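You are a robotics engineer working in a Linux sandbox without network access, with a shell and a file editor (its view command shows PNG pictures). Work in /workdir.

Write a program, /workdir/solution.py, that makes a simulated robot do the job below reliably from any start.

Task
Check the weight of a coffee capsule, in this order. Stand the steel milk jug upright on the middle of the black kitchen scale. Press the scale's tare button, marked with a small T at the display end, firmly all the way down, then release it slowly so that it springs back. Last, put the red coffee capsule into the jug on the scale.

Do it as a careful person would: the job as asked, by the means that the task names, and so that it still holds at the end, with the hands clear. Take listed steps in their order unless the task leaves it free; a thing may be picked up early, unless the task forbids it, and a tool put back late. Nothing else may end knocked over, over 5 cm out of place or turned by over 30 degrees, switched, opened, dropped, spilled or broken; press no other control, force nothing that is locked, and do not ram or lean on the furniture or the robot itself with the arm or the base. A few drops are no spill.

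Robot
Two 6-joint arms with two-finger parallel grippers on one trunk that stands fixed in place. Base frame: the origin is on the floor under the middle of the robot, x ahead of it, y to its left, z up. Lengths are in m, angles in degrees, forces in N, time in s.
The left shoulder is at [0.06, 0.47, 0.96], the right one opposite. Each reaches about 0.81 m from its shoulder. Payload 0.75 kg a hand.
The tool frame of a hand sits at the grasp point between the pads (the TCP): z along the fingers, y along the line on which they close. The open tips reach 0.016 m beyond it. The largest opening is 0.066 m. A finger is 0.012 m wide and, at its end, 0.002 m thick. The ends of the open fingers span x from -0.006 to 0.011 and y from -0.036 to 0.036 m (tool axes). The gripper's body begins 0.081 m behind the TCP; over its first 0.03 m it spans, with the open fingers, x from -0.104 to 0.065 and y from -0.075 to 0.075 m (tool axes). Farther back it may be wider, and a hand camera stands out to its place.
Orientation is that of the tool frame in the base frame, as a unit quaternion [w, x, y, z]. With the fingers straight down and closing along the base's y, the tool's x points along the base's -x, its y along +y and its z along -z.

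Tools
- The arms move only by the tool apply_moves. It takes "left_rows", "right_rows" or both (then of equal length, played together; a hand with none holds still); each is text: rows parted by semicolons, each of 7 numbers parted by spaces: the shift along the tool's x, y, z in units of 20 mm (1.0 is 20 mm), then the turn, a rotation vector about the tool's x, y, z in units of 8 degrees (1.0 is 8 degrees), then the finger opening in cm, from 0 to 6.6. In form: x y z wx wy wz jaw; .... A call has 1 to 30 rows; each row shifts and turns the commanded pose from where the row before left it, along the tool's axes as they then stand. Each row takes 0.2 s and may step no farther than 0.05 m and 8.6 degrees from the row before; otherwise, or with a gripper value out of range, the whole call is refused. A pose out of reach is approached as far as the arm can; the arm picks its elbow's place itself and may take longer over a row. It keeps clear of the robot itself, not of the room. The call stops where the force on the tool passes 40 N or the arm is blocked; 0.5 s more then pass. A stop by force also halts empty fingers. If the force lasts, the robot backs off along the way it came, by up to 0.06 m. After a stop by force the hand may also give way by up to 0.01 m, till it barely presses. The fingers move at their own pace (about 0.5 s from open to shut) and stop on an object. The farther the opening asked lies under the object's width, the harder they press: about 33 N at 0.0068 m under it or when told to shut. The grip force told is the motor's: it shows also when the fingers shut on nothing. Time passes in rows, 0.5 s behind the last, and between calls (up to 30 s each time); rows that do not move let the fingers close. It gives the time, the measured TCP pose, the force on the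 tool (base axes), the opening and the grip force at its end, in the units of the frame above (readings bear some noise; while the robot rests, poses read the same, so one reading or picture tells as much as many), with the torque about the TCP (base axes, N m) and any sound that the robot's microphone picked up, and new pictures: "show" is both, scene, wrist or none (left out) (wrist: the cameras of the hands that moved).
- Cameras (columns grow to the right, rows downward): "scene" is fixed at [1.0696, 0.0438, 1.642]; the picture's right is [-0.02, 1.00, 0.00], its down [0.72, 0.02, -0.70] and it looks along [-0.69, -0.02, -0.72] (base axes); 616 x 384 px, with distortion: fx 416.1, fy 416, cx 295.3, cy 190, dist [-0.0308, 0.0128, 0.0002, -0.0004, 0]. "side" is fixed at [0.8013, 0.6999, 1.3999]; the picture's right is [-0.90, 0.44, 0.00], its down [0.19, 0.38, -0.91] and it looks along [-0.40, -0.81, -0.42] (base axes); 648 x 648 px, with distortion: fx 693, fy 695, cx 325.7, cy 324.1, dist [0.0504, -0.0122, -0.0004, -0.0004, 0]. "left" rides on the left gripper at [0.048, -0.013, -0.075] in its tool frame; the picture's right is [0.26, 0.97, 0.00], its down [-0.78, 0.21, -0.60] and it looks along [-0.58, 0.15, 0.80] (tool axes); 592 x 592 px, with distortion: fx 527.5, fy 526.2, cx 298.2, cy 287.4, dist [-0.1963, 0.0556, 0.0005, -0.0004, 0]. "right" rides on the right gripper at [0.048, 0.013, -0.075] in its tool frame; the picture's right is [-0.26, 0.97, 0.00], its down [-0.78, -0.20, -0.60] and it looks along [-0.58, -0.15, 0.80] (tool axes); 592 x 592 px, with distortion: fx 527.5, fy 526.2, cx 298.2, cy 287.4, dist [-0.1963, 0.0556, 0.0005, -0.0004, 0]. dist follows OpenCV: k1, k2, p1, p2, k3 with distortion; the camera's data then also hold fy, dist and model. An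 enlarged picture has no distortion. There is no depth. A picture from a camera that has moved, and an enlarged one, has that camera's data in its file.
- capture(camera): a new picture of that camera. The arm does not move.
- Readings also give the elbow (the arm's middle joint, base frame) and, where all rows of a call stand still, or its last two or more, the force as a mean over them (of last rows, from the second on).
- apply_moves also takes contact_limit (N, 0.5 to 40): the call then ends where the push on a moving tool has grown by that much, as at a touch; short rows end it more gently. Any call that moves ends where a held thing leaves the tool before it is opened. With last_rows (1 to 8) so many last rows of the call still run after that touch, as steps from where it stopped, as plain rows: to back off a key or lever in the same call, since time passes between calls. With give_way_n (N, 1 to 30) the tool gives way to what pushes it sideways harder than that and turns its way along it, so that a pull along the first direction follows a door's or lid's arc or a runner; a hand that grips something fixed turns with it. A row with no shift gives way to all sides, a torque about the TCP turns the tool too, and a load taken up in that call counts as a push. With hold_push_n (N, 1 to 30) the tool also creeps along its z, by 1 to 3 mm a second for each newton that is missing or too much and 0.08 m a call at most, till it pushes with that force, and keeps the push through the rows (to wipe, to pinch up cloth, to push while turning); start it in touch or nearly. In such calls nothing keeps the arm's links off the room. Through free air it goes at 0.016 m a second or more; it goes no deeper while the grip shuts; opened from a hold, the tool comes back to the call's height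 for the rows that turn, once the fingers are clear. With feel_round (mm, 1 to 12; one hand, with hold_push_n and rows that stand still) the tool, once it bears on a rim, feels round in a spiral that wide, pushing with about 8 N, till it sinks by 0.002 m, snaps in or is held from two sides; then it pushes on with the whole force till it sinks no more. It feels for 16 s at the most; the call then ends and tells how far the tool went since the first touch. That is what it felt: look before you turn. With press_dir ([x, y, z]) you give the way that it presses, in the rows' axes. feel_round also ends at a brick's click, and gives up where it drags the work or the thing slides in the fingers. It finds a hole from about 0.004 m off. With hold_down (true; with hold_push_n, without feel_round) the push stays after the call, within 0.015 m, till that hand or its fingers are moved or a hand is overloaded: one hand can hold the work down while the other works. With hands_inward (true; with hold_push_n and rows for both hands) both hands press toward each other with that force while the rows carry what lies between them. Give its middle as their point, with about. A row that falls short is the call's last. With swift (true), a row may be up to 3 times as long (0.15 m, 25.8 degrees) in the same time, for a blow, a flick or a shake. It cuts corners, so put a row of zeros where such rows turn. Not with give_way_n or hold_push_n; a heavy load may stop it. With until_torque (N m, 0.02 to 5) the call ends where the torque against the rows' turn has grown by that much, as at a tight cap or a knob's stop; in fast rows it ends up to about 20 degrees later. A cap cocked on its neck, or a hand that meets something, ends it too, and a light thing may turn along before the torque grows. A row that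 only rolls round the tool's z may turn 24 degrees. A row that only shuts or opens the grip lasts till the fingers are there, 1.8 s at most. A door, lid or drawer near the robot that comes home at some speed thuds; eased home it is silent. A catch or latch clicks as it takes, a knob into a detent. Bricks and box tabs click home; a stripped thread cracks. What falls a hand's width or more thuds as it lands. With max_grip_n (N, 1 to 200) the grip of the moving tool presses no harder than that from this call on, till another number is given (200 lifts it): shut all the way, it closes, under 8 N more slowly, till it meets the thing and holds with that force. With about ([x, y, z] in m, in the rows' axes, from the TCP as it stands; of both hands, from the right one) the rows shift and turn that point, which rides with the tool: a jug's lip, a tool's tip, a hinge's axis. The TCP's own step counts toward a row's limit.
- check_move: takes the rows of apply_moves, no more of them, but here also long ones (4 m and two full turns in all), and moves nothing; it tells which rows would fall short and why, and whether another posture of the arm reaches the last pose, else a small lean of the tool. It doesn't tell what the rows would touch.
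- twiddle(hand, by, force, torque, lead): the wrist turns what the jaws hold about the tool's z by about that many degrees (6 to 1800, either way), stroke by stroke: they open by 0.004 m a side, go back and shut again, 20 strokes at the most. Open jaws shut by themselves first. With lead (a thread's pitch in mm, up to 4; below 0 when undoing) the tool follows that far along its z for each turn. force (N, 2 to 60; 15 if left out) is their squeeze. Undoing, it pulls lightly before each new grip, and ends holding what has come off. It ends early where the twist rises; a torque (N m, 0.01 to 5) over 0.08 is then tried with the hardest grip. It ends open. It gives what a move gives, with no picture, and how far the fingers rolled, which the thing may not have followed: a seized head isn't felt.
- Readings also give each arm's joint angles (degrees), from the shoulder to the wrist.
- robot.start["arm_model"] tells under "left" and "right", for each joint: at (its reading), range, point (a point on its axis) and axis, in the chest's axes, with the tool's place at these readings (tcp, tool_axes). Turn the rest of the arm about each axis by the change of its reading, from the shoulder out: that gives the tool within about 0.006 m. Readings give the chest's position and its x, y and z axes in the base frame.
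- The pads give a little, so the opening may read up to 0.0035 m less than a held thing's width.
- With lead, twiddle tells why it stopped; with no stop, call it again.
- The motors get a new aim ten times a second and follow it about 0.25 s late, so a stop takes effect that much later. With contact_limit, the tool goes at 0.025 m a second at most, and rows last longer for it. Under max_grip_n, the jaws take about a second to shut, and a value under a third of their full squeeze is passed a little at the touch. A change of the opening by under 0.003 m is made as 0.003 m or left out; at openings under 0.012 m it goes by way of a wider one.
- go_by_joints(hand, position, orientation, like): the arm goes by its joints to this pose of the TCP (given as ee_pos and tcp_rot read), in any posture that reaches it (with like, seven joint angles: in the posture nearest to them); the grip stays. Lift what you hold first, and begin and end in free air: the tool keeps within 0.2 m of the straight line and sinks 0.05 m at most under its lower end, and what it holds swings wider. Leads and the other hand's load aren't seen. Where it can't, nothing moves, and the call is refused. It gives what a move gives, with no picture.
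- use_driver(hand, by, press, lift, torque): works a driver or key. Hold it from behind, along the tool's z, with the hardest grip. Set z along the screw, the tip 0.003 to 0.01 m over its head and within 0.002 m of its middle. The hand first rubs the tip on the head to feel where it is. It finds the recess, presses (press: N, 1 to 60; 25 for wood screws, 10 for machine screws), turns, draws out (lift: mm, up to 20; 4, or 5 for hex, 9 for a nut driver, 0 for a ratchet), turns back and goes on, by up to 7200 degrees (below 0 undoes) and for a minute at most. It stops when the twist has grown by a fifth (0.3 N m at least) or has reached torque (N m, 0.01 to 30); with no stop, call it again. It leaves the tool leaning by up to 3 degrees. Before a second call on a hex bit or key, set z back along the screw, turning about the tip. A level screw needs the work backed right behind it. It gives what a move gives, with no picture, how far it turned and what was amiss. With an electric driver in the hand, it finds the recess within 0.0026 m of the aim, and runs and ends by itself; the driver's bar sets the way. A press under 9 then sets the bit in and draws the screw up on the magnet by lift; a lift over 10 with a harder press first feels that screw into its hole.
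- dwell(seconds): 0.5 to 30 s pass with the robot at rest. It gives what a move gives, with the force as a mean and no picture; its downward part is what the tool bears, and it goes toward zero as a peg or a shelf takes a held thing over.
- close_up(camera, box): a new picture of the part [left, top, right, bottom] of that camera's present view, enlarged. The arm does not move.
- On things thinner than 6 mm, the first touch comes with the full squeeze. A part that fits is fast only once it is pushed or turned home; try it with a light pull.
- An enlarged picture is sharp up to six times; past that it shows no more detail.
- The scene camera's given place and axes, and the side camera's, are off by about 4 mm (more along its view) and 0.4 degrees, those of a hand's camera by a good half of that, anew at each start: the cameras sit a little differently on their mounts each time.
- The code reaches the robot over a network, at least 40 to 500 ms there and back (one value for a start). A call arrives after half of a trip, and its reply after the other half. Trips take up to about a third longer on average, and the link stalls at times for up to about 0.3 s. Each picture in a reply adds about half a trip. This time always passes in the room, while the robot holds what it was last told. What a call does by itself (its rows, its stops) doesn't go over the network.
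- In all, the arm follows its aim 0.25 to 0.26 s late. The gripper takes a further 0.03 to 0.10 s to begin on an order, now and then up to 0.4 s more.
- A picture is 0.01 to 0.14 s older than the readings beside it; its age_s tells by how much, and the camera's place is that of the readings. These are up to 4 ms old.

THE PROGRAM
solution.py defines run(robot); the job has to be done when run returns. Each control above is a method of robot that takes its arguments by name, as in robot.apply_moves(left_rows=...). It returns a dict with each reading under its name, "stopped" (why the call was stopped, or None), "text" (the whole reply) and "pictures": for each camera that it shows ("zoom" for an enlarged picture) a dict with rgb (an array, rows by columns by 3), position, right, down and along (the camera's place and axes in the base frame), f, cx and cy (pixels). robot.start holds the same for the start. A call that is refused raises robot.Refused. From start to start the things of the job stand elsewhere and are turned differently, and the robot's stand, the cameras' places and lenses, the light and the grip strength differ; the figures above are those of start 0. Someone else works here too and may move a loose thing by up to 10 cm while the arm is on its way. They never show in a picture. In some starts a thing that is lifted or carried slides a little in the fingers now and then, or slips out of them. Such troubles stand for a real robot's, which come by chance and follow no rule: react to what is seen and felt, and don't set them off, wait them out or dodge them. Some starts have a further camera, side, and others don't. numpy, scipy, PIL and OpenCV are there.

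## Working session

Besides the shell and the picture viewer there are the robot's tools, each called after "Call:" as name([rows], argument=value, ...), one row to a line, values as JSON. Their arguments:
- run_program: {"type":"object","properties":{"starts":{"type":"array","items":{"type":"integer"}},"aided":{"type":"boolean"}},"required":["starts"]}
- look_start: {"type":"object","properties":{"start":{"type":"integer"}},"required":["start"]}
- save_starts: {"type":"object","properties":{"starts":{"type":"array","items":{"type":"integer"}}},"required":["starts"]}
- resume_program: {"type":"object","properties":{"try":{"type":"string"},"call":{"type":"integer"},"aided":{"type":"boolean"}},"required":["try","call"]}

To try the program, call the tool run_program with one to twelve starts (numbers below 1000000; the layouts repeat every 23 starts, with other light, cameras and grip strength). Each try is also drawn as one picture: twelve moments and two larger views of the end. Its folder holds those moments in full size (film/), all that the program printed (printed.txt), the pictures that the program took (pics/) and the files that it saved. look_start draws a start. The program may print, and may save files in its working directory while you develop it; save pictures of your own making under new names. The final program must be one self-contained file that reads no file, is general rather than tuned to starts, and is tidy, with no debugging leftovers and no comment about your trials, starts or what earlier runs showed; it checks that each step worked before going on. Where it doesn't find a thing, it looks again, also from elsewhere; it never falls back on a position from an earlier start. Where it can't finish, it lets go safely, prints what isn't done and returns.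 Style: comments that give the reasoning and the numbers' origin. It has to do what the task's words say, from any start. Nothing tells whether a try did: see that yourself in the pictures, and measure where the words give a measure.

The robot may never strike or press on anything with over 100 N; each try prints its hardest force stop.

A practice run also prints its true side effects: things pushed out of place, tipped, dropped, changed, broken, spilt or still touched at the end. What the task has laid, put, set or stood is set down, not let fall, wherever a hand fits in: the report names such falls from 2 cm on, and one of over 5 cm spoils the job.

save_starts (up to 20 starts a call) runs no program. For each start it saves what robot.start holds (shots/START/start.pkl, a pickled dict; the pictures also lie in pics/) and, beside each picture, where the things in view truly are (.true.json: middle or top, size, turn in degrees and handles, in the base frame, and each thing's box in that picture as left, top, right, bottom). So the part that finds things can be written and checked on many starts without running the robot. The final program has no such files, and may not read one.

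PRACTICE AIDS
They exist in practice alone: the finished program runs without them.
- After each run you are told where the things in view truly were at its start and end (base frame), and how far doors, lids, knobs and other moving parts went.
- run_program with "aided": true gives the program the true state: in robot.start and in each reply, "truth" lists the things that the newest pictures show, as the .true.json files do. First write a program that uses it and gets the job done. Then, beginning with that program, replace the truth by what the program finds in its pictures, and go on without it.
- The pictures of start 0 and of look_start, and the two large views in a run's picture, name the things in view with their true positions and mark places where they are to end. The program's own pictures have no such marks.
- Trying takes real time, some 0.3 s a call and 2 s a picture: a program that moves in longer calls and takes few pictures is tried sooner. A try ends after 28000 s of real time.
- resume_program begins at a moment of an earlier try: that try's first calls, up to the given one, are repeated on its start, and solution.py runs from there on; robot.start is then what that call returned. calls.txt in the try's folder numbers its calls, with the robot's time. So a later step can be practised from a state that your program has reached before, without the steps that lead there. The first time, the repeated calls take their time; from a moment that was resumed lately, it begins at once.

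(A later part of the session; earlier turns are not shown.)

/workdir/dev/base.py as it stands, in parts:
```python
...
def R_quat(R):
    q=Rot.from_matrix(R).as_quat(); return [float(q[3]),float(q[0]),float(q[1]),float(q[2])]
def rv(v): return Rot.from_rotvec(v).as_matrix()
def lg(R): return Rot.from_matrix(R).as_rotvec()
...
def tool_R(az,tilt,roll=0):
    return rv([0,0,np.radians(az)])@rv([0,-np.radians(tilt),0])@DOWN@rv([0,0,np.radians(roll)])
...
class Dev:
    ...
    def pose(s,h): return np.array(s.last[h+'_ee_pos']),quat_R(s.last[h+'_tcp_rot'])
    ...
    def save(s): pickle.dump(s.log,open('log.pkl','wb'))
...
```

```bash
cd /workdir; ls -R runs/004_start0 | head -70; head -60 runs/004_start0/printed.txt | cut -c1-250; head -30 runs/004_start0/calls.txt | cut -c1-200
```

```text
runs/004_start0:
calls.txt
film
film.png
log.pkl
pics
printed.txt
solution.py

runs/004_start0/film:
00_0s.png
01_6s.png
02_11s.png
03_16s.png
04_22s.png
05_27s.png
06_39s.png
07_44s.png
08_50s.png
09_55s.png
10_62s.png
11_64s.png

runs/004_start0/pics:
000_left.json
000_left.png
000_right.json
000_right.png
000_scene.json
000_scene.png
000_side.json
000_side.png
001_zoom.json
001_zoom.png
002_zoom.json
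002_zoom.png
003_zoom.json
003_zoom.png
004_zoom.json
004_zoom.png
005_zoom.json
005_zoom.png
006_zoom.json
006_zoom.png
007_zoom.json
007_zoom.png
015_left.json
015_left.png
020_left.json
020_left.png
025_left.json
025_left.png
029_left.json
029_left.png
058_left.json
058_left.png
059_side.json
059_side.png
060_scene.json
060_scene.png
061_zoom.json
061_zoom.png
062_zoom.json
062_zoom.png
065_left.json
065_left.png
066_zoom.json
066_zoom.png
067_zoom.json
067_zoom.png
6.00 times; it has an f, cx and cy of its own
{'position': array([0.8013, 0.6999, 1.3999]), 'right': array([-0.8971,  0.4419,  0.    ]), 'down': array([ 0.1853,  0.3761, -0.9079]), 'along': array([-0.4012, -0.8144, -0.4192]), 'f': 4159.7, 'cx': 454.1, 'cy': 204.8, 'age_s': 0.043, 'rgb': (648, 64
dict_keys(['stopped', 'text', '6.00 times; it has an f, cx and cy of its own', 'truth', 'pictures'])
[0.2613, 0.1264, 1.1781] [-0.003, 0.001, 1.0, 0.004] 5.6
[0.2613, 0.1264, 1.1782] [-0.003, 0.001, 1.0, 0.004] 6.7
[0.2613, 0.1264, 1.1782] [-0.003, 0.001, 1.0, 0.004] 7.7
clock: 7.7
left_ee_pos: [0.2613, 0.1264, 1.1782]
left_tcp_rot: [-0.003, 0.001, 1.0, 0.004]
left_ft_force: [-0.8, 2.4, -3.1]
left_mean force: [-1.93, 2.9, -2.87]
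left_wrist_torque: [-0.05, -0.06, 0.03]
left_opening: 0.0659
left_gripper_force: 0.0
left_joint angles: [59.6, 15.5, 0.0, 45.7, 0.0, 119.4, 59.5]
left_elbow: [0.13, 0.3508, 1.233]
right_ee_pos: [0.2664, -0.1154, 1.1772]
right_tcp_rot: [-0.003, -0.001, 1.0, -0.006]
right_ft_force: [-0.8, 0.5, 0.0]
right_mean force: [0.3, 0.77, -0.01]
right_wrist_torque: [0.09, -0.13, -0.05]
right_opening: 0.0659
right_gripper_force: 0.0
right_joint angles: [59.8, 19.4, 0.0, 39.8, 0.0, 121.6, 59.6]
right_elbow: [0.1379, -0.335, 1.2232]
left joints allow a turn about the tool's z of: [230.0, -110.0]
chest position: [0.0, -0.0, 0.9601]
chest axes: [[1.0, 0.0, 0.0], [0.0, 1.0, 0.0], [0.0, 0.0, 1.0]]
right go [ 0.3  -0.45  1.2 ] err mm [ 4.7 -1.2 -2.8] deg [ 0.9  0.7 -0.1] F [11.7, 2.1, 9.0] open 0.0659 None 11.0
left go [0.45 0.2  1.12] err mm [-2.7  3.2  1.8] deg [-0.3  0.1  0.4] F [-9.9, 6.5, -3.8] open 0.0659 None 13.5
  still [0.4481, 0.2034, 1.1216] [0.084, 0.255, 0.963, -0.026] 15.2 [-8.0, 4.5, -0.9]
  still [0.4483, 0.2033, 1.1215] [0.084, 0.255, 0.963, -0.026] 16.3 [-6.6, 4.9, -1.5]
left go [0.55 0.2  1.12] err mm [-1.1 -2.8 -3. ] deg [ 0.3  0.5 -0.3] F [-16.2, 7.8, -8.7] open 0.0659 None 18.1
  still [0.5494, 0.1976, 1.1173] [0.246, 0.252, 0.934, -0.066] 19.9 [-15.1, 7.3, -6.3]
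  still [0.5494, 0.1976, 1.1173] [0.247, 0.252, 0.933, -0.067] 21.0 [-16.3, 8.2, -7.3]
left go [0.6  0.2  1.12] err mm [ 3.2 -2.  -4.3] deg [0.5 0.5 0.1] F [13.3, -7.2, 8.7] open 0.0659 None 22.5
  still [0.6044, 0.1978, 1.1135] [0.365, 0.241, 0.894, -0.099] 24.1 [14.4, -7.2, 8.4]
  still [0.6044, 0.1979, 1.1133] [0.365, 0.241, 0.894, -0.098] 25.2 [11.7, -5.9, 7.6]
left go [0.5  0.2  1.05] err mm [ 5.  -1.  -6.7] deg [-0.   0.1  0.2] F [18.6, -11.8, 4.3] open 0.0659 None 27.1
  still [0.5038, 0.1996, 1.0426] [0.165, 0.253, 0.952, -0.045] 28.8 [18.5, -10.5, 3.9]
  still [0.5033, 0.1996, 1.0426] [0.166, 0.253, 0.952, -0.043] 29.8 [14.5, -8.3, 2.1]
left go [0.5033 0.1996 1.0446] err mm [-1.1  0.6 -1.9] deg [ 0.1  0.2 -0. ] F [13.5, -8.2, -0.4] open 0.0659 None 30.9
left go [0.5022 0.2002 1.0447] err mm [-1.2  0.3 -2.1] deg [0.3 0.4 0. ] F [1.7, -1.1, -7.2] open 0.0659 None 32.0
left go [0.501  0.2005 1.0446] err mm [0.1 0.3 1. ] deg [-0.  -0.1  0. ] F [-1.8, 1.8, -9.7] open 0.0659 None 33.1
left go [0.5011 0.2008 1.0476] err mm [-0.4  0.1 -0.1] deg [0. 0. 0.] F [-3.0, 1.9, -9.6] open 0.0659 None 34.2
left go [0.5007 0.2009 1.0455] err mm [ 0.4 -0.3  3.7] deg [-0.1 -0.2  0. ] F [15.6, -9.6, 4.8] open 0.0659 None 35.3
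left go [0.5011 0.2006 1.0472] err mm [ 0.4 -0.4  1.8] deg [-0.3 -0.1 -0.1] F [18.6, -9.8, 7.3] open 0.0659 None 36.4
left go [0.5015 0.2002 1.047 ] err mm [ 0.3 -0.2  1.8] deg [-0.  -0.1  0. ] F [17.1, -10.4, 7.8] open 0.0659 None 37.4
left go [0.5018 0.2    1.0468] err mm [-0.8  0.4 -2.6] deg [ 0.2  0.2 -0.1] F [19.3, -12.2, 7.0] open 0.0659 None 38.5
left go [0.501  0.2004 1.0422] err mm [0.  0.  1.2] deg [0. 0. 0.] F [18.3, -11.7, 6.4] open 0.0659 None 39.6
left go [0.501  0.2004 1.0414] err mm [ 0.1 -0.3  0.3] deg [-0.  -0.1  0. ] F [17.7, -11.2, 6.9] open 0.0659 None 40.9
left go [0.5011 0.2021 1.0417] err mm [-0.9 -1.1 -2.6] deg [0.2 0.2 0. ] F [20.2, -13.3, 6.0] open 0.0659 None 42.0
left go [0.5002 0.203  1.0391] err mm [0.3 0.3 0.3] deg [-0.   0.   0.1] F [18.9, -13.3, 6.3] open 0.0659 None 43.0
left go [0.5005 0.2053 1.0394] err mm [0.5 0.2 0.4] deg [0. 0. 0.] F [18.2, -12.4, 5.3] open 0.0659 None 44.1
left go [0.501  0.2075 1.0398] err mm [ 1.5  0.2 -0.4] deg [0. 0. 0.] F [17.8, -12.4, 6.7] open 0.0659 None 45.2
left go [0.5025 0.2057 1.0394] err mm [-0.1  2.   0. ] deg [0. 0. 0.] F [17.6, -9.4, 4.8] open 0.0659 None 46.3
left go [0.5024 0.2057 1.0394] err mm [-1.2  0.2  0.4] deg [-0.1  0.  -0. ] F [9.6, -4.9, -0.5] open 0.0659 None 47.4
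left go [0.5012 0.2039 1.0398] err mm [-1.   0.7  0.2] deg [0. 0. 0.] F [5.8, -1.8, -2.3] open 0.0659 None 48.5
left go [0.5002 0.2026 1.04  ] err mm [-0.7  0.9  0.4] deg [-0.  -0.1  0. ] F [1.6, -0.8, -2.3] open 0.0659 None 49.6
left go [0.4995 0.2015 1.0404] err mm [-0.7  0.3  0.4] deg [0. 0. 0.] F [-1.0, 0.9, -4.5] open 0.0659 None 50.7
1 0.6 s close_up
2 1.2 s close_up
3 1.8 s close_up
4 2.5 s close_up
5 3.1 s close_up
6 3.7 s close_up
7 4.3 s close_up
8 5.6 s apply_moves
9 6.7 s apply_moves
10 7.7 s apply_moves
11 11.0 s apply_moves
12 13.5 s apply_moves
13 13.9 s capture
14 15.2 s apply_moves
15 16.3 s apply_moves
16 18.1 s apply_moves
17 18.6 s capture
18 19.9 s apply_moves
19 21.0 s apply_moves
20 22.5 s apply_moves
21 22.9 s capture
22 24.1 s apply_moves
23 25.2 s apply_moves
24 27.1 s apply_moves
25 27.5 s capture
26 28.8 s apply_moves
27 29.8 s apply_moves
28 30.9 s apply_moves
29 32.0 s apply_moves
30 33.1 s apply_moves
```

```bash
cd /workdir; cat > dev/mont.py <<'E'
import sys
from PIL import Image, ImageDraw
# usage: mont.py out cols size files...
out,cols,size=sys.argv[1],int(sys.argv[2]),int(sys.argv[3]); fs=sys.argv[4:]
rows=(len(fs)+cols-1)//cols
W=Image.new('RGB',(size*cols,size*rows))
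for i,f in enumerate(fs):
    im=Image.open(f).convert('RGB'); k=size/max(im.size); im=im.resize((int(im.size[0]*k),int(im.size[1]*k)),Image.LANCZOS)
    ImageDraw.Draw(im).text((4,4),'/'.join(f.split('/')[-3:]),fill=(0,255,255))
    W.paste(im,((i%cols)*size,(i//cols)*size))
W.save(out)
E
P=runs/004_start0/pics; python3 dev/mont.py dev/m0.png 3 600 $P/00[1-6]_zoom.png;  python3 dev/mont.py dev/m1.png 3 600 $P/058_left.png $P/061_zoom.png $P/062_zoom.png $P/065_left.png $P/066_zoom.png $P/067_zoom.png
```

```text
(no output)
```

View /workdir/dev/m0.png

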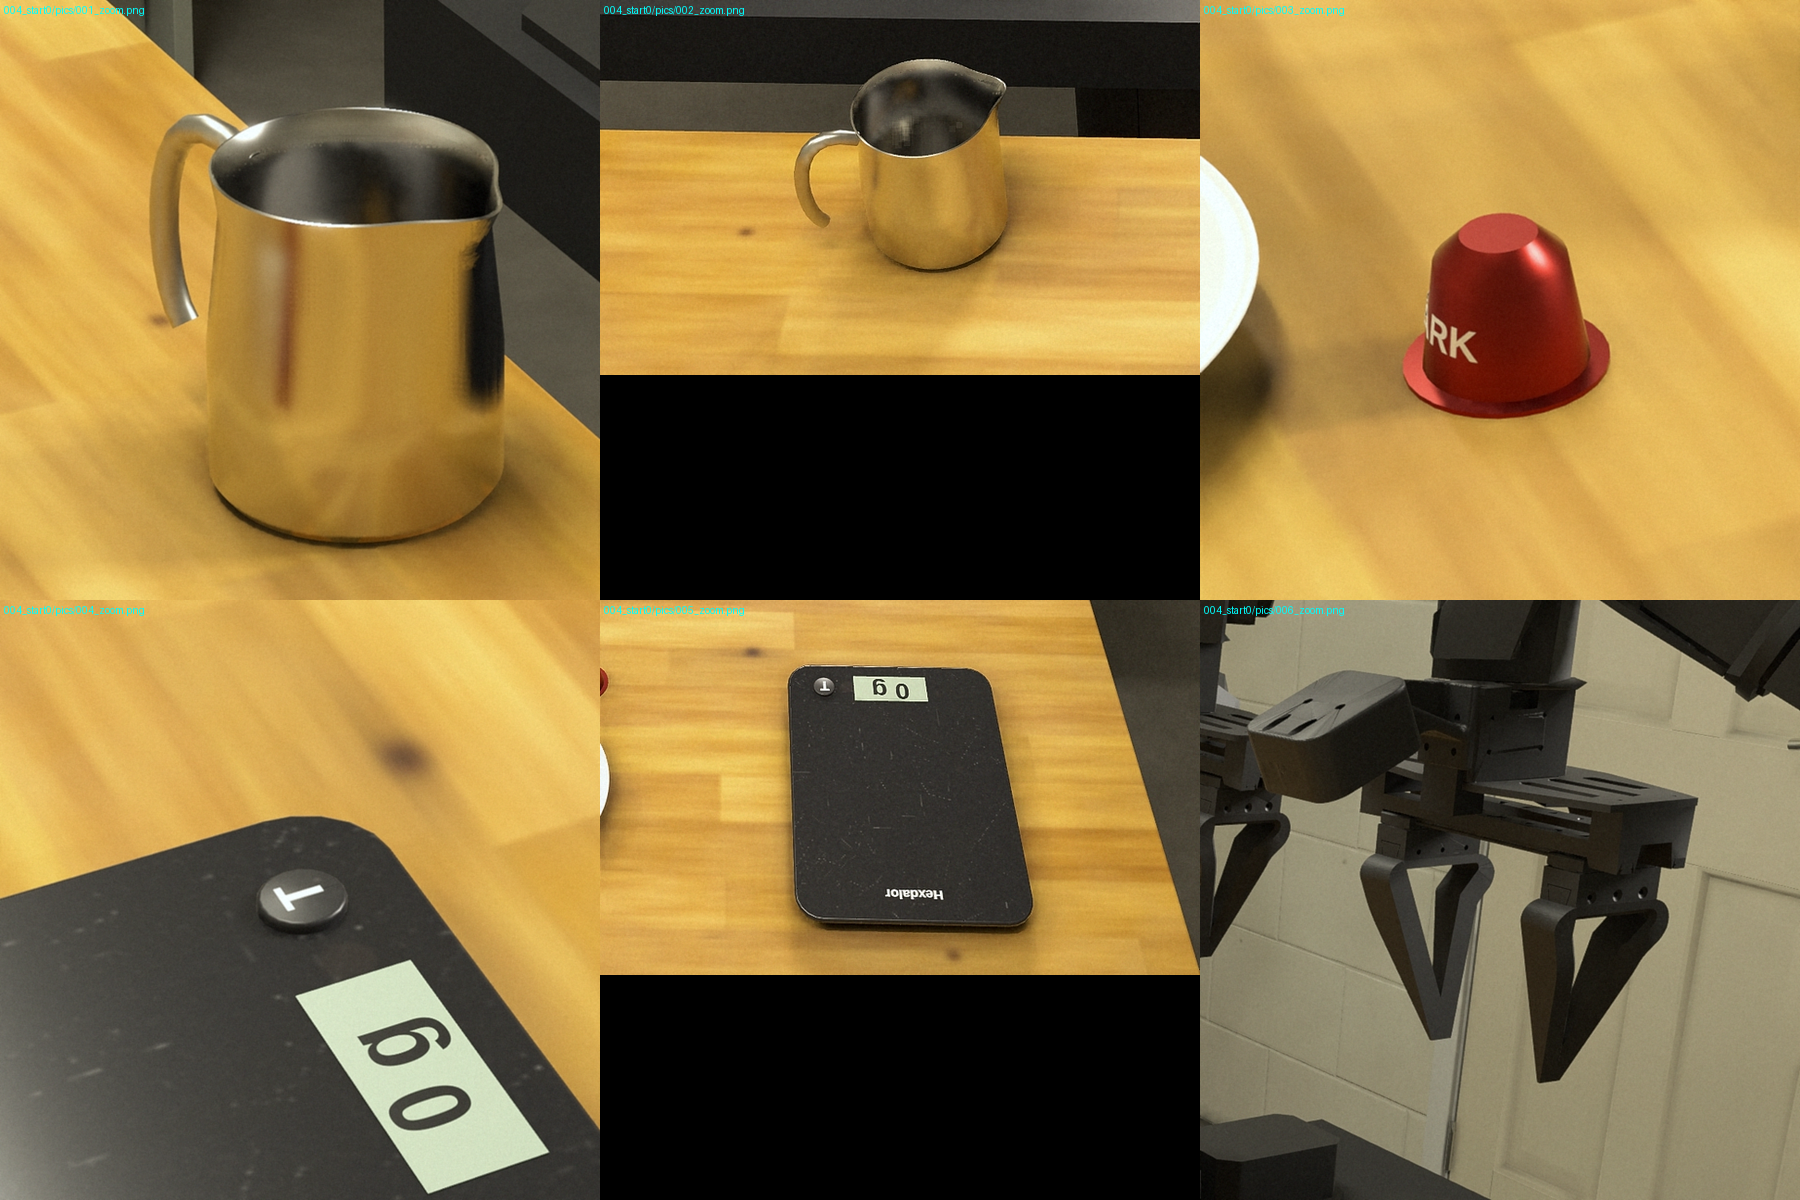

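View /workdir/dev/m1.png

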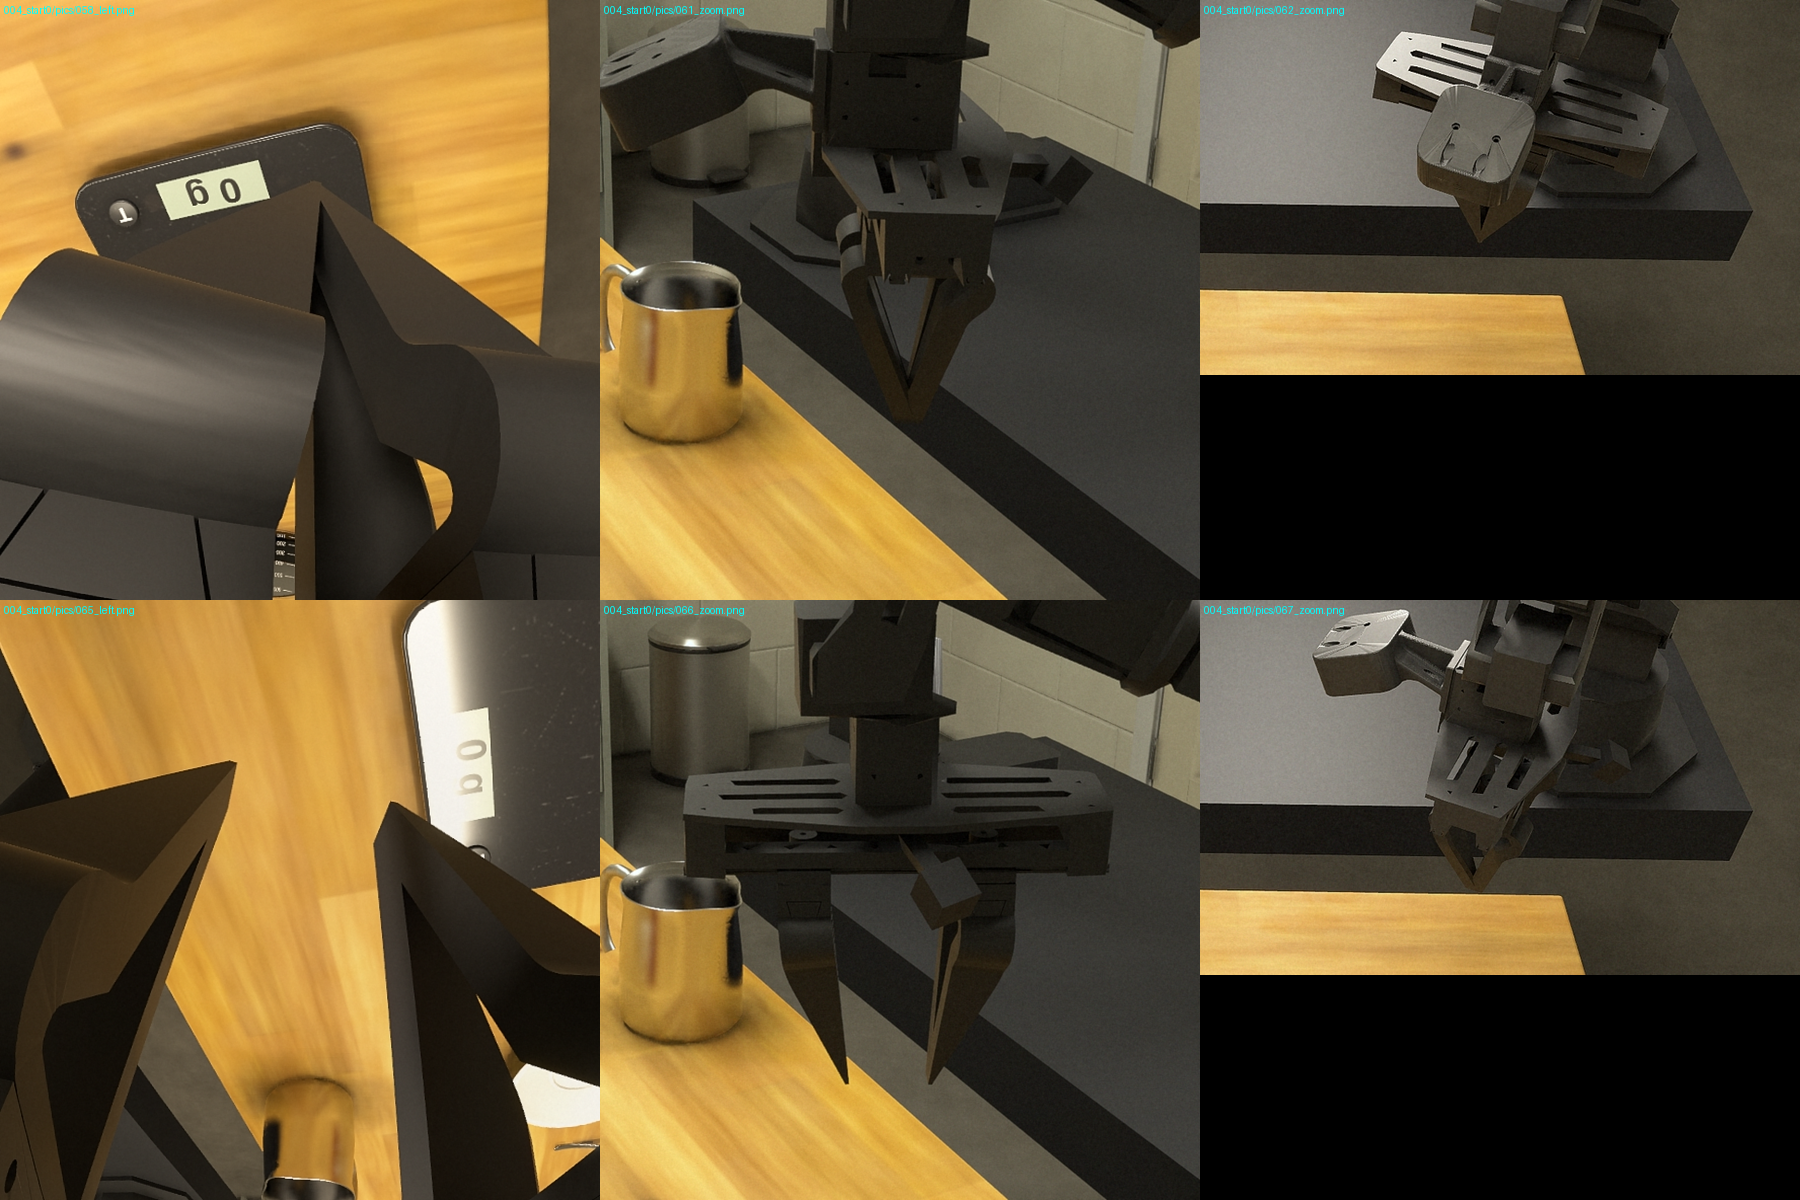

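```bash
cd /workdir; cat > dev/kin.py <<'E'
L1,L2,L3=0.3058,0.300,0.200
CT=np.array([[0,0,1.],[0,1,0],[-1,0,0]])
def Rx(a): c,s=np.cos(a),np.sin(a); return np.array([[1,0,0],[0,c,-s],[0,s,c]])
def Ry(a): c,s=np.cos(a),np.sin(a); return np.array([[c,0,s],[0,1,0],[-s,0,c]])
def Rz(a): c,s=np.cos(a),np.sin(a); return np.array([[c,-s,0],[s,c,0],[0,0,1]])
SH={'left':np.array([0.06,0.47,0.96]),'right':np.array([0.06,-0.47,0.96])}
def fk(h,q):
    R=Rz(q[0])@Ry(-q[1]); p=SH[h]+R[:,0]*L1
    R=R@Ry(q[2]); p=p+R[:,0]*L2
    R=R@Rx(q[3])@Ry(q[4])@Rx(q[5]); p=p+R[:,0]*L3
    return p,R@CT
def ik(h,p,R):
    w=p-R[:,2]*L3-SH[h]; d=np.linalg.norm(w)
    if d>=L1+L2: return None
    b=np.arccos((d*d-L1*L1-L2*L2)/(2*L1*L2))
    a=np.arcsin(w[2]/d)+np.arctan2(L2*np.sin(b),L1+L2*np.cos(b))
    psi=np.arctan2(w[1],w[0])
    M=(Rz(psi)@Ry(b-a)).T@R@CT.T
    return np.array([psi,a,b,np.arctan2(M[1,0],-M[2,0]),np.arccos(np.clip(M[0,0],-1,1)),np.arctan2(M[0,1],M[0,2])])
def ok(q): 
    return q is not None and np.degrees(q[2])>18 and np.degrees(q[1])>11 and np.degrees(q[4])<122 and abs(np.degrees(q[5]))<171 and abs(np.degrees(q[3]))<150 and np.degrees(q[4])>12
def row(p0,R0,p1,R1,jaw):
    return ' '.join('%.5f'%x for x in [*(R0.T@(p1-p0)/0.02),*(np.degrees(lg(R0.T@R1))/8),jaw*100])
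class Arm:
    def __init__(s,d,h): s.d=d; s.h=h; s.cmd=None; s.jaw=0.066
    def sync(s,p,R):
        s.d.last=s.d.r.go_by_joints(hand=s.h,position=[float(x) for x in p],orientation=R_quat(R)); s.cmd=(np.array(p,float),R); s.rep('sync')
    def rep(s,tag):
        p,R=s.d.pose(s.h); qm=ik(s.h,p,R); qc=ik(s.h,*s.cmd)
        print(tag,s.h,np.round(np.degrees(qc),1),'dq',None if qm is None else np.round(np.degrees(qm-qc),2),'dp',np.round((p-s.cmd[0])*1000,1),'F',s.d.last[s.h+'_ft_force'],s.d.last['stopped'])
        s.d.log.append((tag,s.d.last,s.h,s.cmd))
    def play(s,poses,tag='move',**kw):
        rows=[];c=s.cmd
        for n in poses: rows.append(row(*c,*n,s.jaw)); c=n
        for i in range(0,len(rows),30):
            s.d.last=s.d.r.apply_moves(**{s.h+'_rows':';'.join(rows[i:i+30])},**kw)
        s.cmd=c; s.rep(tag)
    def joints(s,q1,tag='move',**kw):
        q0=ik(s.h,*s.cmd); n=1
        while True:
            P=[fk(s.h,q0+(q1-q0)*t) for t in np.linspace(0,1,n+1)]
            if all(np.linalg.norm(a[0]-b[0])<0.03 and np.linalg.norm(lg(a[1].T@b[1]))<np.radians(8) for a,b in zip(P,P[1:])): break
            n+=1
        s.play(P[1:],tag,**kw)
    def line(s,p1,R1,step=0.02,tag='line',**kw):
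        p0,R0=s.cmd; w=lg(R0.T@R1); n=max(1,int(np.ceil(max(np.linalg.norm(p1-p0)/step,np.linalg.norm(w)/0.1))))
        s.play([(p0+(p1-p0)*t,R0@rv(w*t)) for t in np.linspace(0,1,n+1)[1:]],tag,**kw)
E
cat dev/base.py dev/kin.py > solution.py; cat >> solution.py <<'E'
def run(robot):
    d=Dev(robot); S=robot.start
    T={t['name']:t for t in S['truth']}
    rng=np.random.default_rng(1)
    A=Arm(d,'left'); B=Arm(d,'right')
    B.sync([0.3,-0.47,1.16],tool_R(0,0)); A.sync([0.35,0.35,1.16],tool_R(0,10))
    tgt=np.array(T['kitchen scale pan']['top'])-[0.03,0,0]
    def views(arm,tgt,n,rolls,dist,zmin,tag):
        sg=1 if arm.h=='left' else -1
        for roll in rolls:
            k=0
            for _ in range(4000):
                rad=np.degrees(np.arctan2(*(tgt-SH[arm.h])[[1,0]]))
                R=tool_R(rad+rng.uniform(-40,40),rng.uniform(0,55) if roll else rng.uniform(-5,30),roll+rng.uniform(-20,20))
                ray=R@np.array([-0.40,0.11*sg,0.91])
                p=tgt-ray*rng.uniform(*dist)-R@np.array([0.048,-0.013*sg,-0.075])
                q=ik(arm.h,p,R)
                if not ok(q) or p[2]<zmin or (roll and np.sign(q[5])!=np.sign(roll)): continue
                q0=ik(arm.h,*arm.cmd)
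                if min(fk(arm.h,q0+(q-q0)*t)[0][2] for t in np.linspace(0,1,10))<zmin-0.01: continue
                arm.joints(q,show='wrist',tag=tag); k+=1
                if k==n: break
    views(A,tgt,9,[0,165,-165],(0.2,0.33),1.05,'scale')
    # friction: single joints to and fro
    q=ik('left',np.array([0.55,0.2,1.08]),tool_R(-10,40,180)); A.joints(q)
    for k in range(12):
        A.joints(q+np.radians(rng.choice([-1,1],6)*rng.uniform(0.2,2,6)),tag='fric')
    jug=np.array(T['milk pitcher']['centre'])+[0,0,0.02]
    A.joints(ik('left',np.array([0.35,0.45,1.16]),tool_R(0,10)))
    views(B,jug,4,[0,165],(0.16,0.24),1.06,'jug')
    d.save()
E
```

```text
(no output)
```

Call:
run_program(starts=[0,3,5,10], aided=true)

```text
start 0: the program ran to its end; ended at 121 s after 53 calls; force stops 0; side effects: none; picture: runs/005_start0/film.png
truly, at the start (base frame, m): milk pitcher middle [0.426, -0.132, 0.945], turned -67.0 degrees; kitchen scale pan top [0.673, 0.18, 0.918], turned -90.0 degrees; kitchen scale tare button middle [0.569, 0.125, 0.919], slid to -0.0 (shut 0.0, open 0.002); coffee capsule middle [0.556, -0.076, 0.913], turned 91.0 degrees
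truly, at the end (base frame, m): milk pitcher middle [0.443, -0.191, 0.945], turned -65.0 degrees; kitchen scale pan top [0.673, 0.18, 0.918], turned -90.0 degrees; kitchen scale tare button middle [0.569, 0.125, 0.919], slid to -0.0 (shut 0.0, open 0.002); coffee capsule middle [0.556, -0.076, 0.913], turned 91.0 degrees; saucer middle [0.665, -0.12, 0.91], turned -90.0 degrees; teaspoon middle [0.72, -0.28, 0.907], turned -6.0 degrees
truly, parts that move: kitchen scale tare button slides from 0 (shut) to 2 (open) mm: -0 at the start, -0 to -0 on the way, -0 at the end
 dp [-0.1  0.9 -1.9] F [3.8, -1.5, 6.9] None
fric left [-33.6  64.2  61.4  20.2  54.9 148.8] dq [ 0.02 -2.67  0.5  -0.25  0.13  0.39] dp [  3.3  -2.7 -30.1] F [-0.4, -1.0, -9.6] None
fric left [-34.6  64.7  62.   17.9  52.5 150.3] dq [ 0.19 -2.38  0.1   0.27  0.47 -0.21] dp [  4.8   0.2 -24.8] F [17.7, -11.5, 6.1] None
fric left [-35.4  62.5  63.9  19.6  54.9 151.5] dq [ 0.22 -0.16  0.13 -0.2  -0.39 -0.21] dp [ 1.5  0.6 -1.9] F [2.5, -0.3, 3.9] None
fric left [-33.4  64.6  63.3  18.2  53.1 149. ] dq [-0.07 -2.2   0.86 -0.02 -0.03  0.43] dp [  1.6  -2.  -27.5] F [12.1, -10.0, 1.2] None
fric left [-35.3  64.   63.4  19.6  53.9 148.4] dq [ 0.42 -1.66  0.85 -0.48 -0.57  0.16] dp [  3.2   0.7 -21.6] F [14.8, -11.3, 4.1] None
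fric left [-36.2  64.   60.6  17.5  53.2 150.6] dq [-0.01 -1.59  1.51  0.35  0.12 -0.44] dp [  0.3   0.9 -26.7] F [-2.8, 2.1, -6.5] None
fric left [-32.8  61.7  64.   20.9  55.  148.7] dq [-0.14  0.2   0.78 -0.08 -0.81 -0.24] dp [-1.3 -1.7 -2.3] F [1.7, -1.4, 4.8] None
fric left [-35.6  60.8  61.3  18.1  56.2 149.8] dq [-0.02 -0.41  0.92  0.33 -0.11 -0.51] dp [ -0.9   1.5 -10. ] F [-16.2, 11.7, -7.5] None
fric left [-35.1  61.1  63.4  19.6  56.2 149.3] dq [-0.45 -0.69  0.19  0.12 -0.03 -0.19] dp [-1.5 -3.9 -7.9] F [5.8, -5.0, 5.8] None
move left [-4.5 95.5 77.5  0.8 98.  -4.3] dq [-0.69 -1.55 -0.47  0.22 -0.   -0.19] dp [ 6.  -3.3 -5.3] F [13.1, -2.1, 7.0] None
jug right [ 39.   62.1  55.2   3.2  91.7 -43.7] dq [-0.3  -0.89 -0.16 -0.19  0.5   0.34] dp [ 2.2 -2.1 -6.4] F [-14.9, -12.3, -7.6] None
jug right [44.3 62.2 56.7  0.3 89.4 16.2] dq [-0.4  -1.1  -0.13  0.26  0.2  -0.6 ] dp [ 2.7 -0.6 -8.2] F [8.1, 7.3, 7.0] None
jug right [47.3 67.1 56.7 -1.5 92.6 24.2] dq [-0.37 -2.29  0.29  0.4  -0.18 -0.42] dp [  4.5   2.6 -19.3] F [6.7, 5.4, -2.7] None
jug right [ 39.3  69.8  64.2   5.3  86.2 -16.2] dq [ 0.01 -2.06  0.13 -0.2   0.08  0.1 ] dp [  3.    1.6 -16.7] F [14.3, 11.7, 6.7] None
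jug right [4.350e+01 5.030e+01 3.210e+01 1.000e-01 9.810e+01 1.538e+02] dq [-0.11 -0.18  0.98  0.05 -0.13 -0.52] dp [-0.1 -1.3 -7. ] F [-19.3, -19.0, -13.7] None
jug right [ 24.   84.2  94.6  44.6  51.5 100.2] dq [ 0.21 -2.29 -0.36 -0.45  0.54  0.12] dp [  2.5   2.8 -16.1] F [13.5, 6.4, 3.4] None
jug right [ 28.7  89.4 105.7  48.2  36.4  90.1] dq [-0.08 -1.78  0.23 -0.12 -0.11 -0.04] dp [  2.6   0.2 -15. ] F [13.1, 6.7, 2.6] None
jug right [ 29.7  91.7 109.3  50.9  31.8  89.5] dq [-0.31 -1.83  0.06  0.29  0.36 -0.42] dp [  2.7   0.2 -13.9] F [14.2, 6.4, 2.0] None

start 3: the program ran to its end; ended at 107 s after 53 calls; force stops 0; side effects: none; picture: runs/005_start3/film.png
truly, at the start (base frame, m): milk pitcher middle [0.365, -0.148, 0.945], turned -30.0 degrees; kitchen scale pan top [0.551, 0.08, 0.918], turned -90.0 degrees; kitchen scale tare button middle [0.447, 0.025, 0.919], slid to -0.0 (shut 0.0, open 0.002); coffee capsule middle [0.541, -0.098, 0.913], turned -130.0 degrees; kitchen scale middle [0.533, 0.08, 0.909], turned -90.0 degrees; saucer middle [0.543, -0.22, 0.91], turned -90.0 degrees
truly, at the end (base frame, m): milk pitcher middle [0.365, -0.148, 0.945], turned -30.0 degrees; kitchen scale pan top [0.551, 0.08, 0.918], turned -90.0 degrees; kitchen scale tare button middle [0.447, 0.025, 0.919], slid to -0.0 (shut 0.0, open 0.002); coffee capsule middle [0.541, -0.098, 0.913], turned -130.0 degrees; saucer middle [0.543, -0.22, 0.91], turned -90.0 degrees; kitchen scale middle [0.533, 0.08, 0.909], turned -90.0 degrees
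truly, parts that move: kitchen scale tare button slides from 0 (shut) to 2 (open) mm: -0 at the start, -0 to -0 on the way, -0 at the end
9 -0.3 ] dp [  4.7  -0.9 -28.3] F [9.8, -6.7, -1.8] None
fric left [-35.5  63.8  63.   17.   52.9 147.9] dq [-0.01 -2.38  0.12 -0.07 -0.08  0.63] dp [  3.6  -3.  -24. ] F [17.2, -12.8, 3.1] None
fric left [-32.3  62.2  61.5  19.9  55.7 150.3] dq [-0.02 -0.82  1.18 -0.5  -0.26  0.22] dp [ -1.6  -1.  -16.4] F [-8.9, 5.2, -6.6] None
fric left [-33.4  60.8  61.6  18.2  52.7 150.6] dq [ 0.21 -0.17  0.83  0.09  0.75 -0.21] dp [-2.1  4.8 -9.1] F [-14.6, 9.3, -3.3] None
fric left [-36.2  61.4  63.3  17.5  53.8 150.4] dq [ 0.16 -0.87  0.54  0.2  -0.54  0.04] dp [  2.1   0.7 -11.2] F [7.3, -4.0, 3.2] None
fric left [-32.3  63.3  61.3  18.7  54.  149. ] dq [-0.08 -2.16  1.44 -0.14 -0.17  0.14] dp [  0.4  -1.7 -31.5] F [5.2, -4.2, -3.4] None
fric left [-34.   64.2  61.6  19.9  52.9 150.4] dq [ 0.25 -2.1   1.19  0.01 -0.09 -0.32] dp [  2.9   1.  -29.2] F [11.5, -7.0, 1.6] None
fric left [-35.4  63.3  61.9  18.   55.4 148. ] dq [ 0.45 -1.1   0.89 -0.07 -0.58  0.47] dp [  3.2   2.5 -16.1] F [3.5, -1.8, -1.0] None
fric left [-34.8  63.2  61.7  19.4  55.6 150.8] dq [ 0.08 -1.07  1.03 -0.58 -0.25 -0.06] dp [ -0.4  -0.9 -17.9] F [-3.7, 3.8, -5.7] None
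fric left [-33.3  60.9  60.8  19.6  53.9 151.5] dq [ 0.05  0.04  1.11 -0.47  0.4   0.13] dp [-3.9  1.9 -8.9] F [-14.3, 8.9, -4.2] None
move left [-4.5 95.5 77.5  0.8 98.  -4.3] dq [ 0.13 -1.33  0.19 -0.04 -0.47  0.8 ] dp [ 5.8  0.1 -7.6] F [11.7, -1.3, 6.6] None
jug right [ 42.5  80.7  74.5   3.2  88.  -30. ] dq [-0.27  0.04  0.9   0.02  0.38  0.47] dp [-1.8 -3.9 -5.1] F [-10.5, -9.2, -8.9] None
jug right [ 58.9  85.8  86.8 -10.7  72.   51.6] dq [-0.12 -1.78 -0.35  0.38  0.45 -0.52] dp [  1.2   2.7 -10.4] F [8.8, 13.3, 7.0] None
jug right [45.3 95.  96.1  4.8 66.3  3.1] dq [ 0.38 -1.36  0.01 -0.42  0.06  0.69] dp [ 0.9  2.3 -8.6] F [8.6, 10.1, 8.0] None
jug right [ 45.6  66.4  60.7  -0.9  96.9 -38.3] dq [-0.07 -0.11  1.    0.11 -0.2   0.65] dp [-1.4 -1.6 -5.9] F [-10.9, -13.1, -10.7] None
jug right [ 45.4  60.4  48.7   3.9  95.3 146.2] dq [-0.03 -0.03  1.31 -0.17 -0.11 -0.67] dp [-1.3 -2.5 -7.4] F [-14.8, -14.8, -12.0] None
jug right [ 47.2  51.2  33.2  -0.2 106.6 158.6] dq [-0.42  0.46  2.12  0.35 -1.12 -0.57] dp [ 0.9 -2.5 -6.8] F [-17.3, -18.6, -13.5] None
jug right [ 43.1  73.3  69.9   6.3  76.9 151.4] dq [ 0.16 -2.22 -0.5  -0.04  0.58  0.08] dp [  2.    3.5 -14.7] F [12.8, 13.0, 6.6] None
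jug right [ 30.   88.   96.9  34.9  56.7 100.5] dq [ 0.32 -1.47  0.11 -0.81  0.02  0.64] dp [  1.    0.9 -12.2] F [12.1, 7.7, 4.3] None

start 5: the program ran to its end; ended at 110 s after 53 calls; force stops 0; side effects: none; picture: runs/005_start5/film.png
truly, at the start (base frame, m): milk pitcher middle [0.386, -0.026, 0.945], turned -163.0 degrees; kitchen scale pan top [0.628, 0.197, 0.918], turned -90.0 degrees; kitchen scale tare button middle [0.524, 0.142, 0.919], slid to -0.0 (shut 0.0, open 0.002); coffee capsule middle [0.445, 0.106, 0.913], turned 42.0 degrees; kitchen scale middle [0.61, 0.197, 0.909], turned -90.0 degrees
truly, at the end (base frame, m): milk pitcher middle [0.386, -0.026, 0.945], turned -163.0 degrees; kitchen scale pan top [0.628, 0.197, 0.918], turned -90.0 degrees; kitchen scale tare button middle [0.524, 0.142, 0.919], slid to -0.0 (shut 0.0, open 0.002); coffee capsule middle [0.445, 0.106, 0.913], turned 42.0 degrees; saucer middle [0.62, -0.103, 0.91], turned -90.0 degrees; teaspoon middle [0.62, -0.23, 0.907], turned -6.0 degrees; kitchen scale middle [0.61, 0.197, 0.909], turned -90.0 degrees
truly, parts that move: kitchen scale tare button slides from 0 (shut) to 2 (open) mm: -0 at the start, -0 to -0 on the way, -0 at the end
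2.58  0.33 -0.36  0.   -0.04] dp [  4.3  -1.6 -28.2] F [10.9, -6.2, -1.1] None
fric left [-35.5  63.8  63.   17.   52.9 147.9] dq [ 0.01 -2.48  0.05 -0.01  0.05  0.53] dp [  3.9  -2.6 -24.7] F [19.1, -13.9, 5.8] None
fric left [-32.3  62.2  61.5  19.9  55.7 150.3] dq [-0.48 -0.96  1.09 -0.   -0.2  -0.75] dp [ -2.6  -4.  -16.8] F [-11.0, 8.3, -7.9] None
fric left [-33.4  60.8  61.6  18.2  52.7 150.6] dq [-0.09 -0.26  0.52  0.14  0.87 -0.6 ] dp [-2.8  1.9 -7.9] F [-13.7, 8.8, -4.1] None
fric left [-36.2  61.4  63.3  17.5  53.8 150.4] dq [-0.08 -0.81 -0.05  0.29 -0.13 -0.42] dp [ 1.6 -1.2 -7. ] F [6.5, -4.4, 3.8] None
fric left [-32.3  63.3  61.3  18.7  54.  149. ] dq [-0.22 -2.3   1.05 -0.21  0.05  0.09] dp [  0.3  -3.4 -30.5] F [4.8, -2.8, -4.6] None
fric left [-34.   64.2  61.6  19.9  52.9 150.4] dq [ 0.27 -2.72  0.55 -0.45  0.57  0.09] dp [  3.5  -0.1 -32.3] F [0.7, -0.2, -7.3] None
fric left [-35.4  63.3  61.9  18.   55.4 148. ] dq [ 0.11 -1.69  0.2   0.14 -0.2   0.14] dp [  3.6  -0.8 -17.4] F [7.6, -5.3, 2.3] None
fric left [-34.8  63.2  61.7  19.4  55.6 150.8] dq [-0.4  -1.55  0.56  0.05 -0.04 -0.46] dp [ -0.3  -4.4 -19. ] F [-2.1, 0.5, -3.4] None
fric left [-33.3  60.9  60.8  19.6  53.9 151.5] dq [-0.42 -0.27  0.83 -0.09  0.56 -0.32] dp [-4.7 -1.7 -9.9] F [-16.8, 9.9, -6.1] None
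move left [-4.5 95.5 77.5  0.8 98.  -4.3] dq [-0.38 -1.65  0.12  0.37 -0.34  0.14] dp [ 6.5 -1.2 -8.9] F [14.1, -2.2, 7.9] None
jug right [ 50.6  57.5  42.7   3.1  96.5 -28.6] dq [-0.35 -0.29  0.44  0.15  0.58  0.23] dp [ 0.5 -3.3 -5.2] F [-14.6, -16.7, -10.5] None
jug right [63.  65.2 60.9 -9.5 76.6 47.5] dq [-0.12 -2.25 -0.12  0.27  0.39 -0.38] dp [  1.5   2.6 -19.1] F [11.0, 19.7, 6.8] None
jug right [52.8 74.7 74.   4.6 68.1  3.6] dq [ 0.34 -2.23 -0.05 -0.46  0.11  0.44] dp [  1.3   3.9 -17.8] F [10.5, 15.1, 6.0] None
jug right [59.  62.7 53.5 -4.7 86.4 14.7] dq [-0.35 -0.15  1.11  0.51 -0.36 -0.4 ] dp [ 0.2 -1.8 -7.7] F [-9.8, -16.6, -9.5] None
jug right [ 51.   47.4  30.9   5.9  90.  153.6] dq [ 0.13 -0.61  0.59 -0.08 -0.2  -0.55] dp [-0.3  1.2 -9.2] F [6.0, 8.4, 8.9] None
jug right [ 41.4  68.5  73.3  31.7  57.8 107.4] dq [ 0.38 -2.37 -0.64 -1.19  0.75  1.14] dp [  1.5   2.8 -19.4] F [14.5, 13.8, 3.4] None
jug right [ 52.8  58.7  51.5   1.6  73.3 165.1] dq [-0.25 -0.02  1.44  0.34 -0.7  -0.34] dp [ 0.1 -1.9 -8.7] F [-11.7, -17.5, -10.4] None
jug right [32.1 74.7 87.  55.7 57.7 64.8] dq [ 0.39 -2.01 -0.06 -0.76 -0.03  0.75] dp [  1.3   2.9 -17.5] F [14.4, 9.4, 1.8] None

start 10: the program ran to its end; ended at 101 s after 53 calls; force stops 0; side effects: none; picture: runs/005_start10/film.png
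truly, at the start (base frame, m): milk pitcher middle [0.361, 0.011, 0.945], turned 167.0 degrees; kitchen scale pan top [0.562, 0.18, 0.918], turned -90.0 degrees; kitchen scale tare button middle [0.458, 0.125, 0.919], slid to -0.0 (shut 0.0, open 0.002); coffee capsule middle [0.58, 0.056, 0.913], turned -58.0 degrees; kitchen scale middle [0.544, 0.18, 0.909], turned -90.0 degrees
truly, at the end (base frame, m): milk pitcher middle [0.361, 0.011, 0.945], turned 167.0 degrees; kitchen scale pan top [0.562, 0.18, 0.918], turned -90.0 degrees; kitchen scale tare button middle [0.458, 0.125, 0.919], slid to -0.0 (shut 0.0, open 0.002); coffee capsule middle [0.58, 0.056, 0.913], turned -58.0 degrees; saucer middle [0.554, -0.12, 0.91], turned -90.0 degrees; kitchen scale middle [0.544, 0.18, 0.909], turned -90.0 degrees
truly, parts that move: kitchen scale tare button slides from 0 (shut) to 2 (open) mm: -0 at the start, -0 to -0 on the way, -0 at the end
 -0.26 -0.56] dp [ 2.7  0.6 -4.8] F [4.3, -2.2, 4.6] None
fric left [-35.6  62.5  62.2  18.6  53.7 148.4] dq [ 0.44 -0.65  0.7  -0.12 -0.19  0.49] dp [  1.9   3.4 -11.1] F [-3.1, 1.7, 0.6] None
fric left [-36.   64.3  62.1  17.3  52.7 149.1] dq [ 0.34 -2.53  0.66 -0.15  0.35 -0.14] dp [  3.9   1.1 -30.5] F [0.2, 0.7, -6.8] None
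fric left [-35.4  63.9  61.5  17.8  54.9 148. ] dq [ 0.02 -2.13  0.51 -0.07  0.11  0.11] dp [  2.4  -1.7 -24.7] F [1.2, -0.4, -4.8] None
fric left [-33.5  62.3  63.6  19.9  53.  150.7] dq [-0.   -0.42 -0.39 -0.61  0.49  0.01] dp [-0.3 -1.4 -2.7] F [2.1, -1.6, 7.2] None
fric left [-36.   61.1  64.4  20.4  54.8 148.6] dq [ 0.3   0.04  0.42 -0.2  -0.61  0.32] dp [ 1.3  1.5 -1.7] F [1.1, -0.8, 5.6] None
fric left [-35.7  62.2  61.7  20.2  55.3 149.2] dq [ 0.06 -1.02  1.26 -0.1  -0.16  0.07] dp [ -0.8   0.8 -18.8] F [-8.1, 6.7, -7.8] None
fric left [-35.1  64.7  60.9  20.9  54.9 150.7] dq [ 0.04 -2.5   0.92 -0.55  0.26  0.2 ] dp [  1.9  -2.4 -32.1] F [1.2, -1.4, -5.8] None
fric left [-33.9  61.7  61.2  19.9  56.3 148.7] dq [-0.21 -0.26  0.51 -0.06  0.18  0.27] dp [-2.2 -1.1 -6.6] F [-14.5, 9.4, -6.6] None
fric left [-33.6  62.1  60.7  20.9  53.  148.9] dq [-0.11 -0.6   0.85 -0.3   0.5  -0.16] dp [ -2.6  -0.1 -13.5] F [-12.7, 8.0, -5.5] None
move left [-4.5 95.5 77.5  0.8 98.  -4.3] dq [-0.32 -1.77 -0.34  0.02 -0.03  0.14] dp [ 6.7 -2.1 -7.2] F [13.8, -1.8, 8.9] None
jug right [ 56.   54.   41.1   2.9  93.  -19.4] dq [-0.3  -0.13  0.75  0.18  0.48 -0.04] dp [-0.1 -3.7 -5.7] F [-11.5, -18.1, -9.1] None
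jug right [ 54.3  61.3  51.4   5.1  86.4 -23.8] dq [ 0.22 -3.05 -1.12 -0.26  0.85  0.15] dp [  2.8   5.6 -20.2] F [12.8, 18.8, 8.7] None
jug right [ 55.   52.7  35.1   3.1  99.4 -28.3] dq [-0.36 -0.36  0.41  0.28  0.   -0.07] dp [ 1.9 -1.2 -5.4] F [-12.5, -18.1, -11.1] None
jug right [66.9 61.6 55.7 -9.4 78.2 46.9] dq [-0.22 -2.45  0.03  0.37  0.25 -0.53] dp [  2.    2.7 -22.3] F [10.7, 21.7, 5.8] None
jug right [ 50.5  75.9  79.5  17.3  44.9 155.3] dq [ 0.04 -2.1   0.06 -0.19  0.35 -0.43] dp [  2.    2.7 -19.9] F [11.1, 13.9, 4.5] None
jug right [ 55.4  40.4  18.3   6.   95.4 154.2] dq [-0.18  0.46  2.37  0.   -1.1   0.04] dp [ 1.1 -1.5 -8.3] F [-14.7, -21.5, -11.4] None
jug right [ 46.1  65.3  68.8  31.   58.6 108.6] dq [ 0.08 -2.43  0.15 -0.38  0.    0.21] dp [  2.5   2.3 -23.8] F [14.2, 13.8, 3.6] None
jug right [ 57.1  54.6  45.    1.5  75.6 165.2] dq [-0.28  0.35  1.79  0.41 -0.69 -0.56] dp [-0.4 -3.  -7.3] F [-11.7, -18.7, -9.7] None
```

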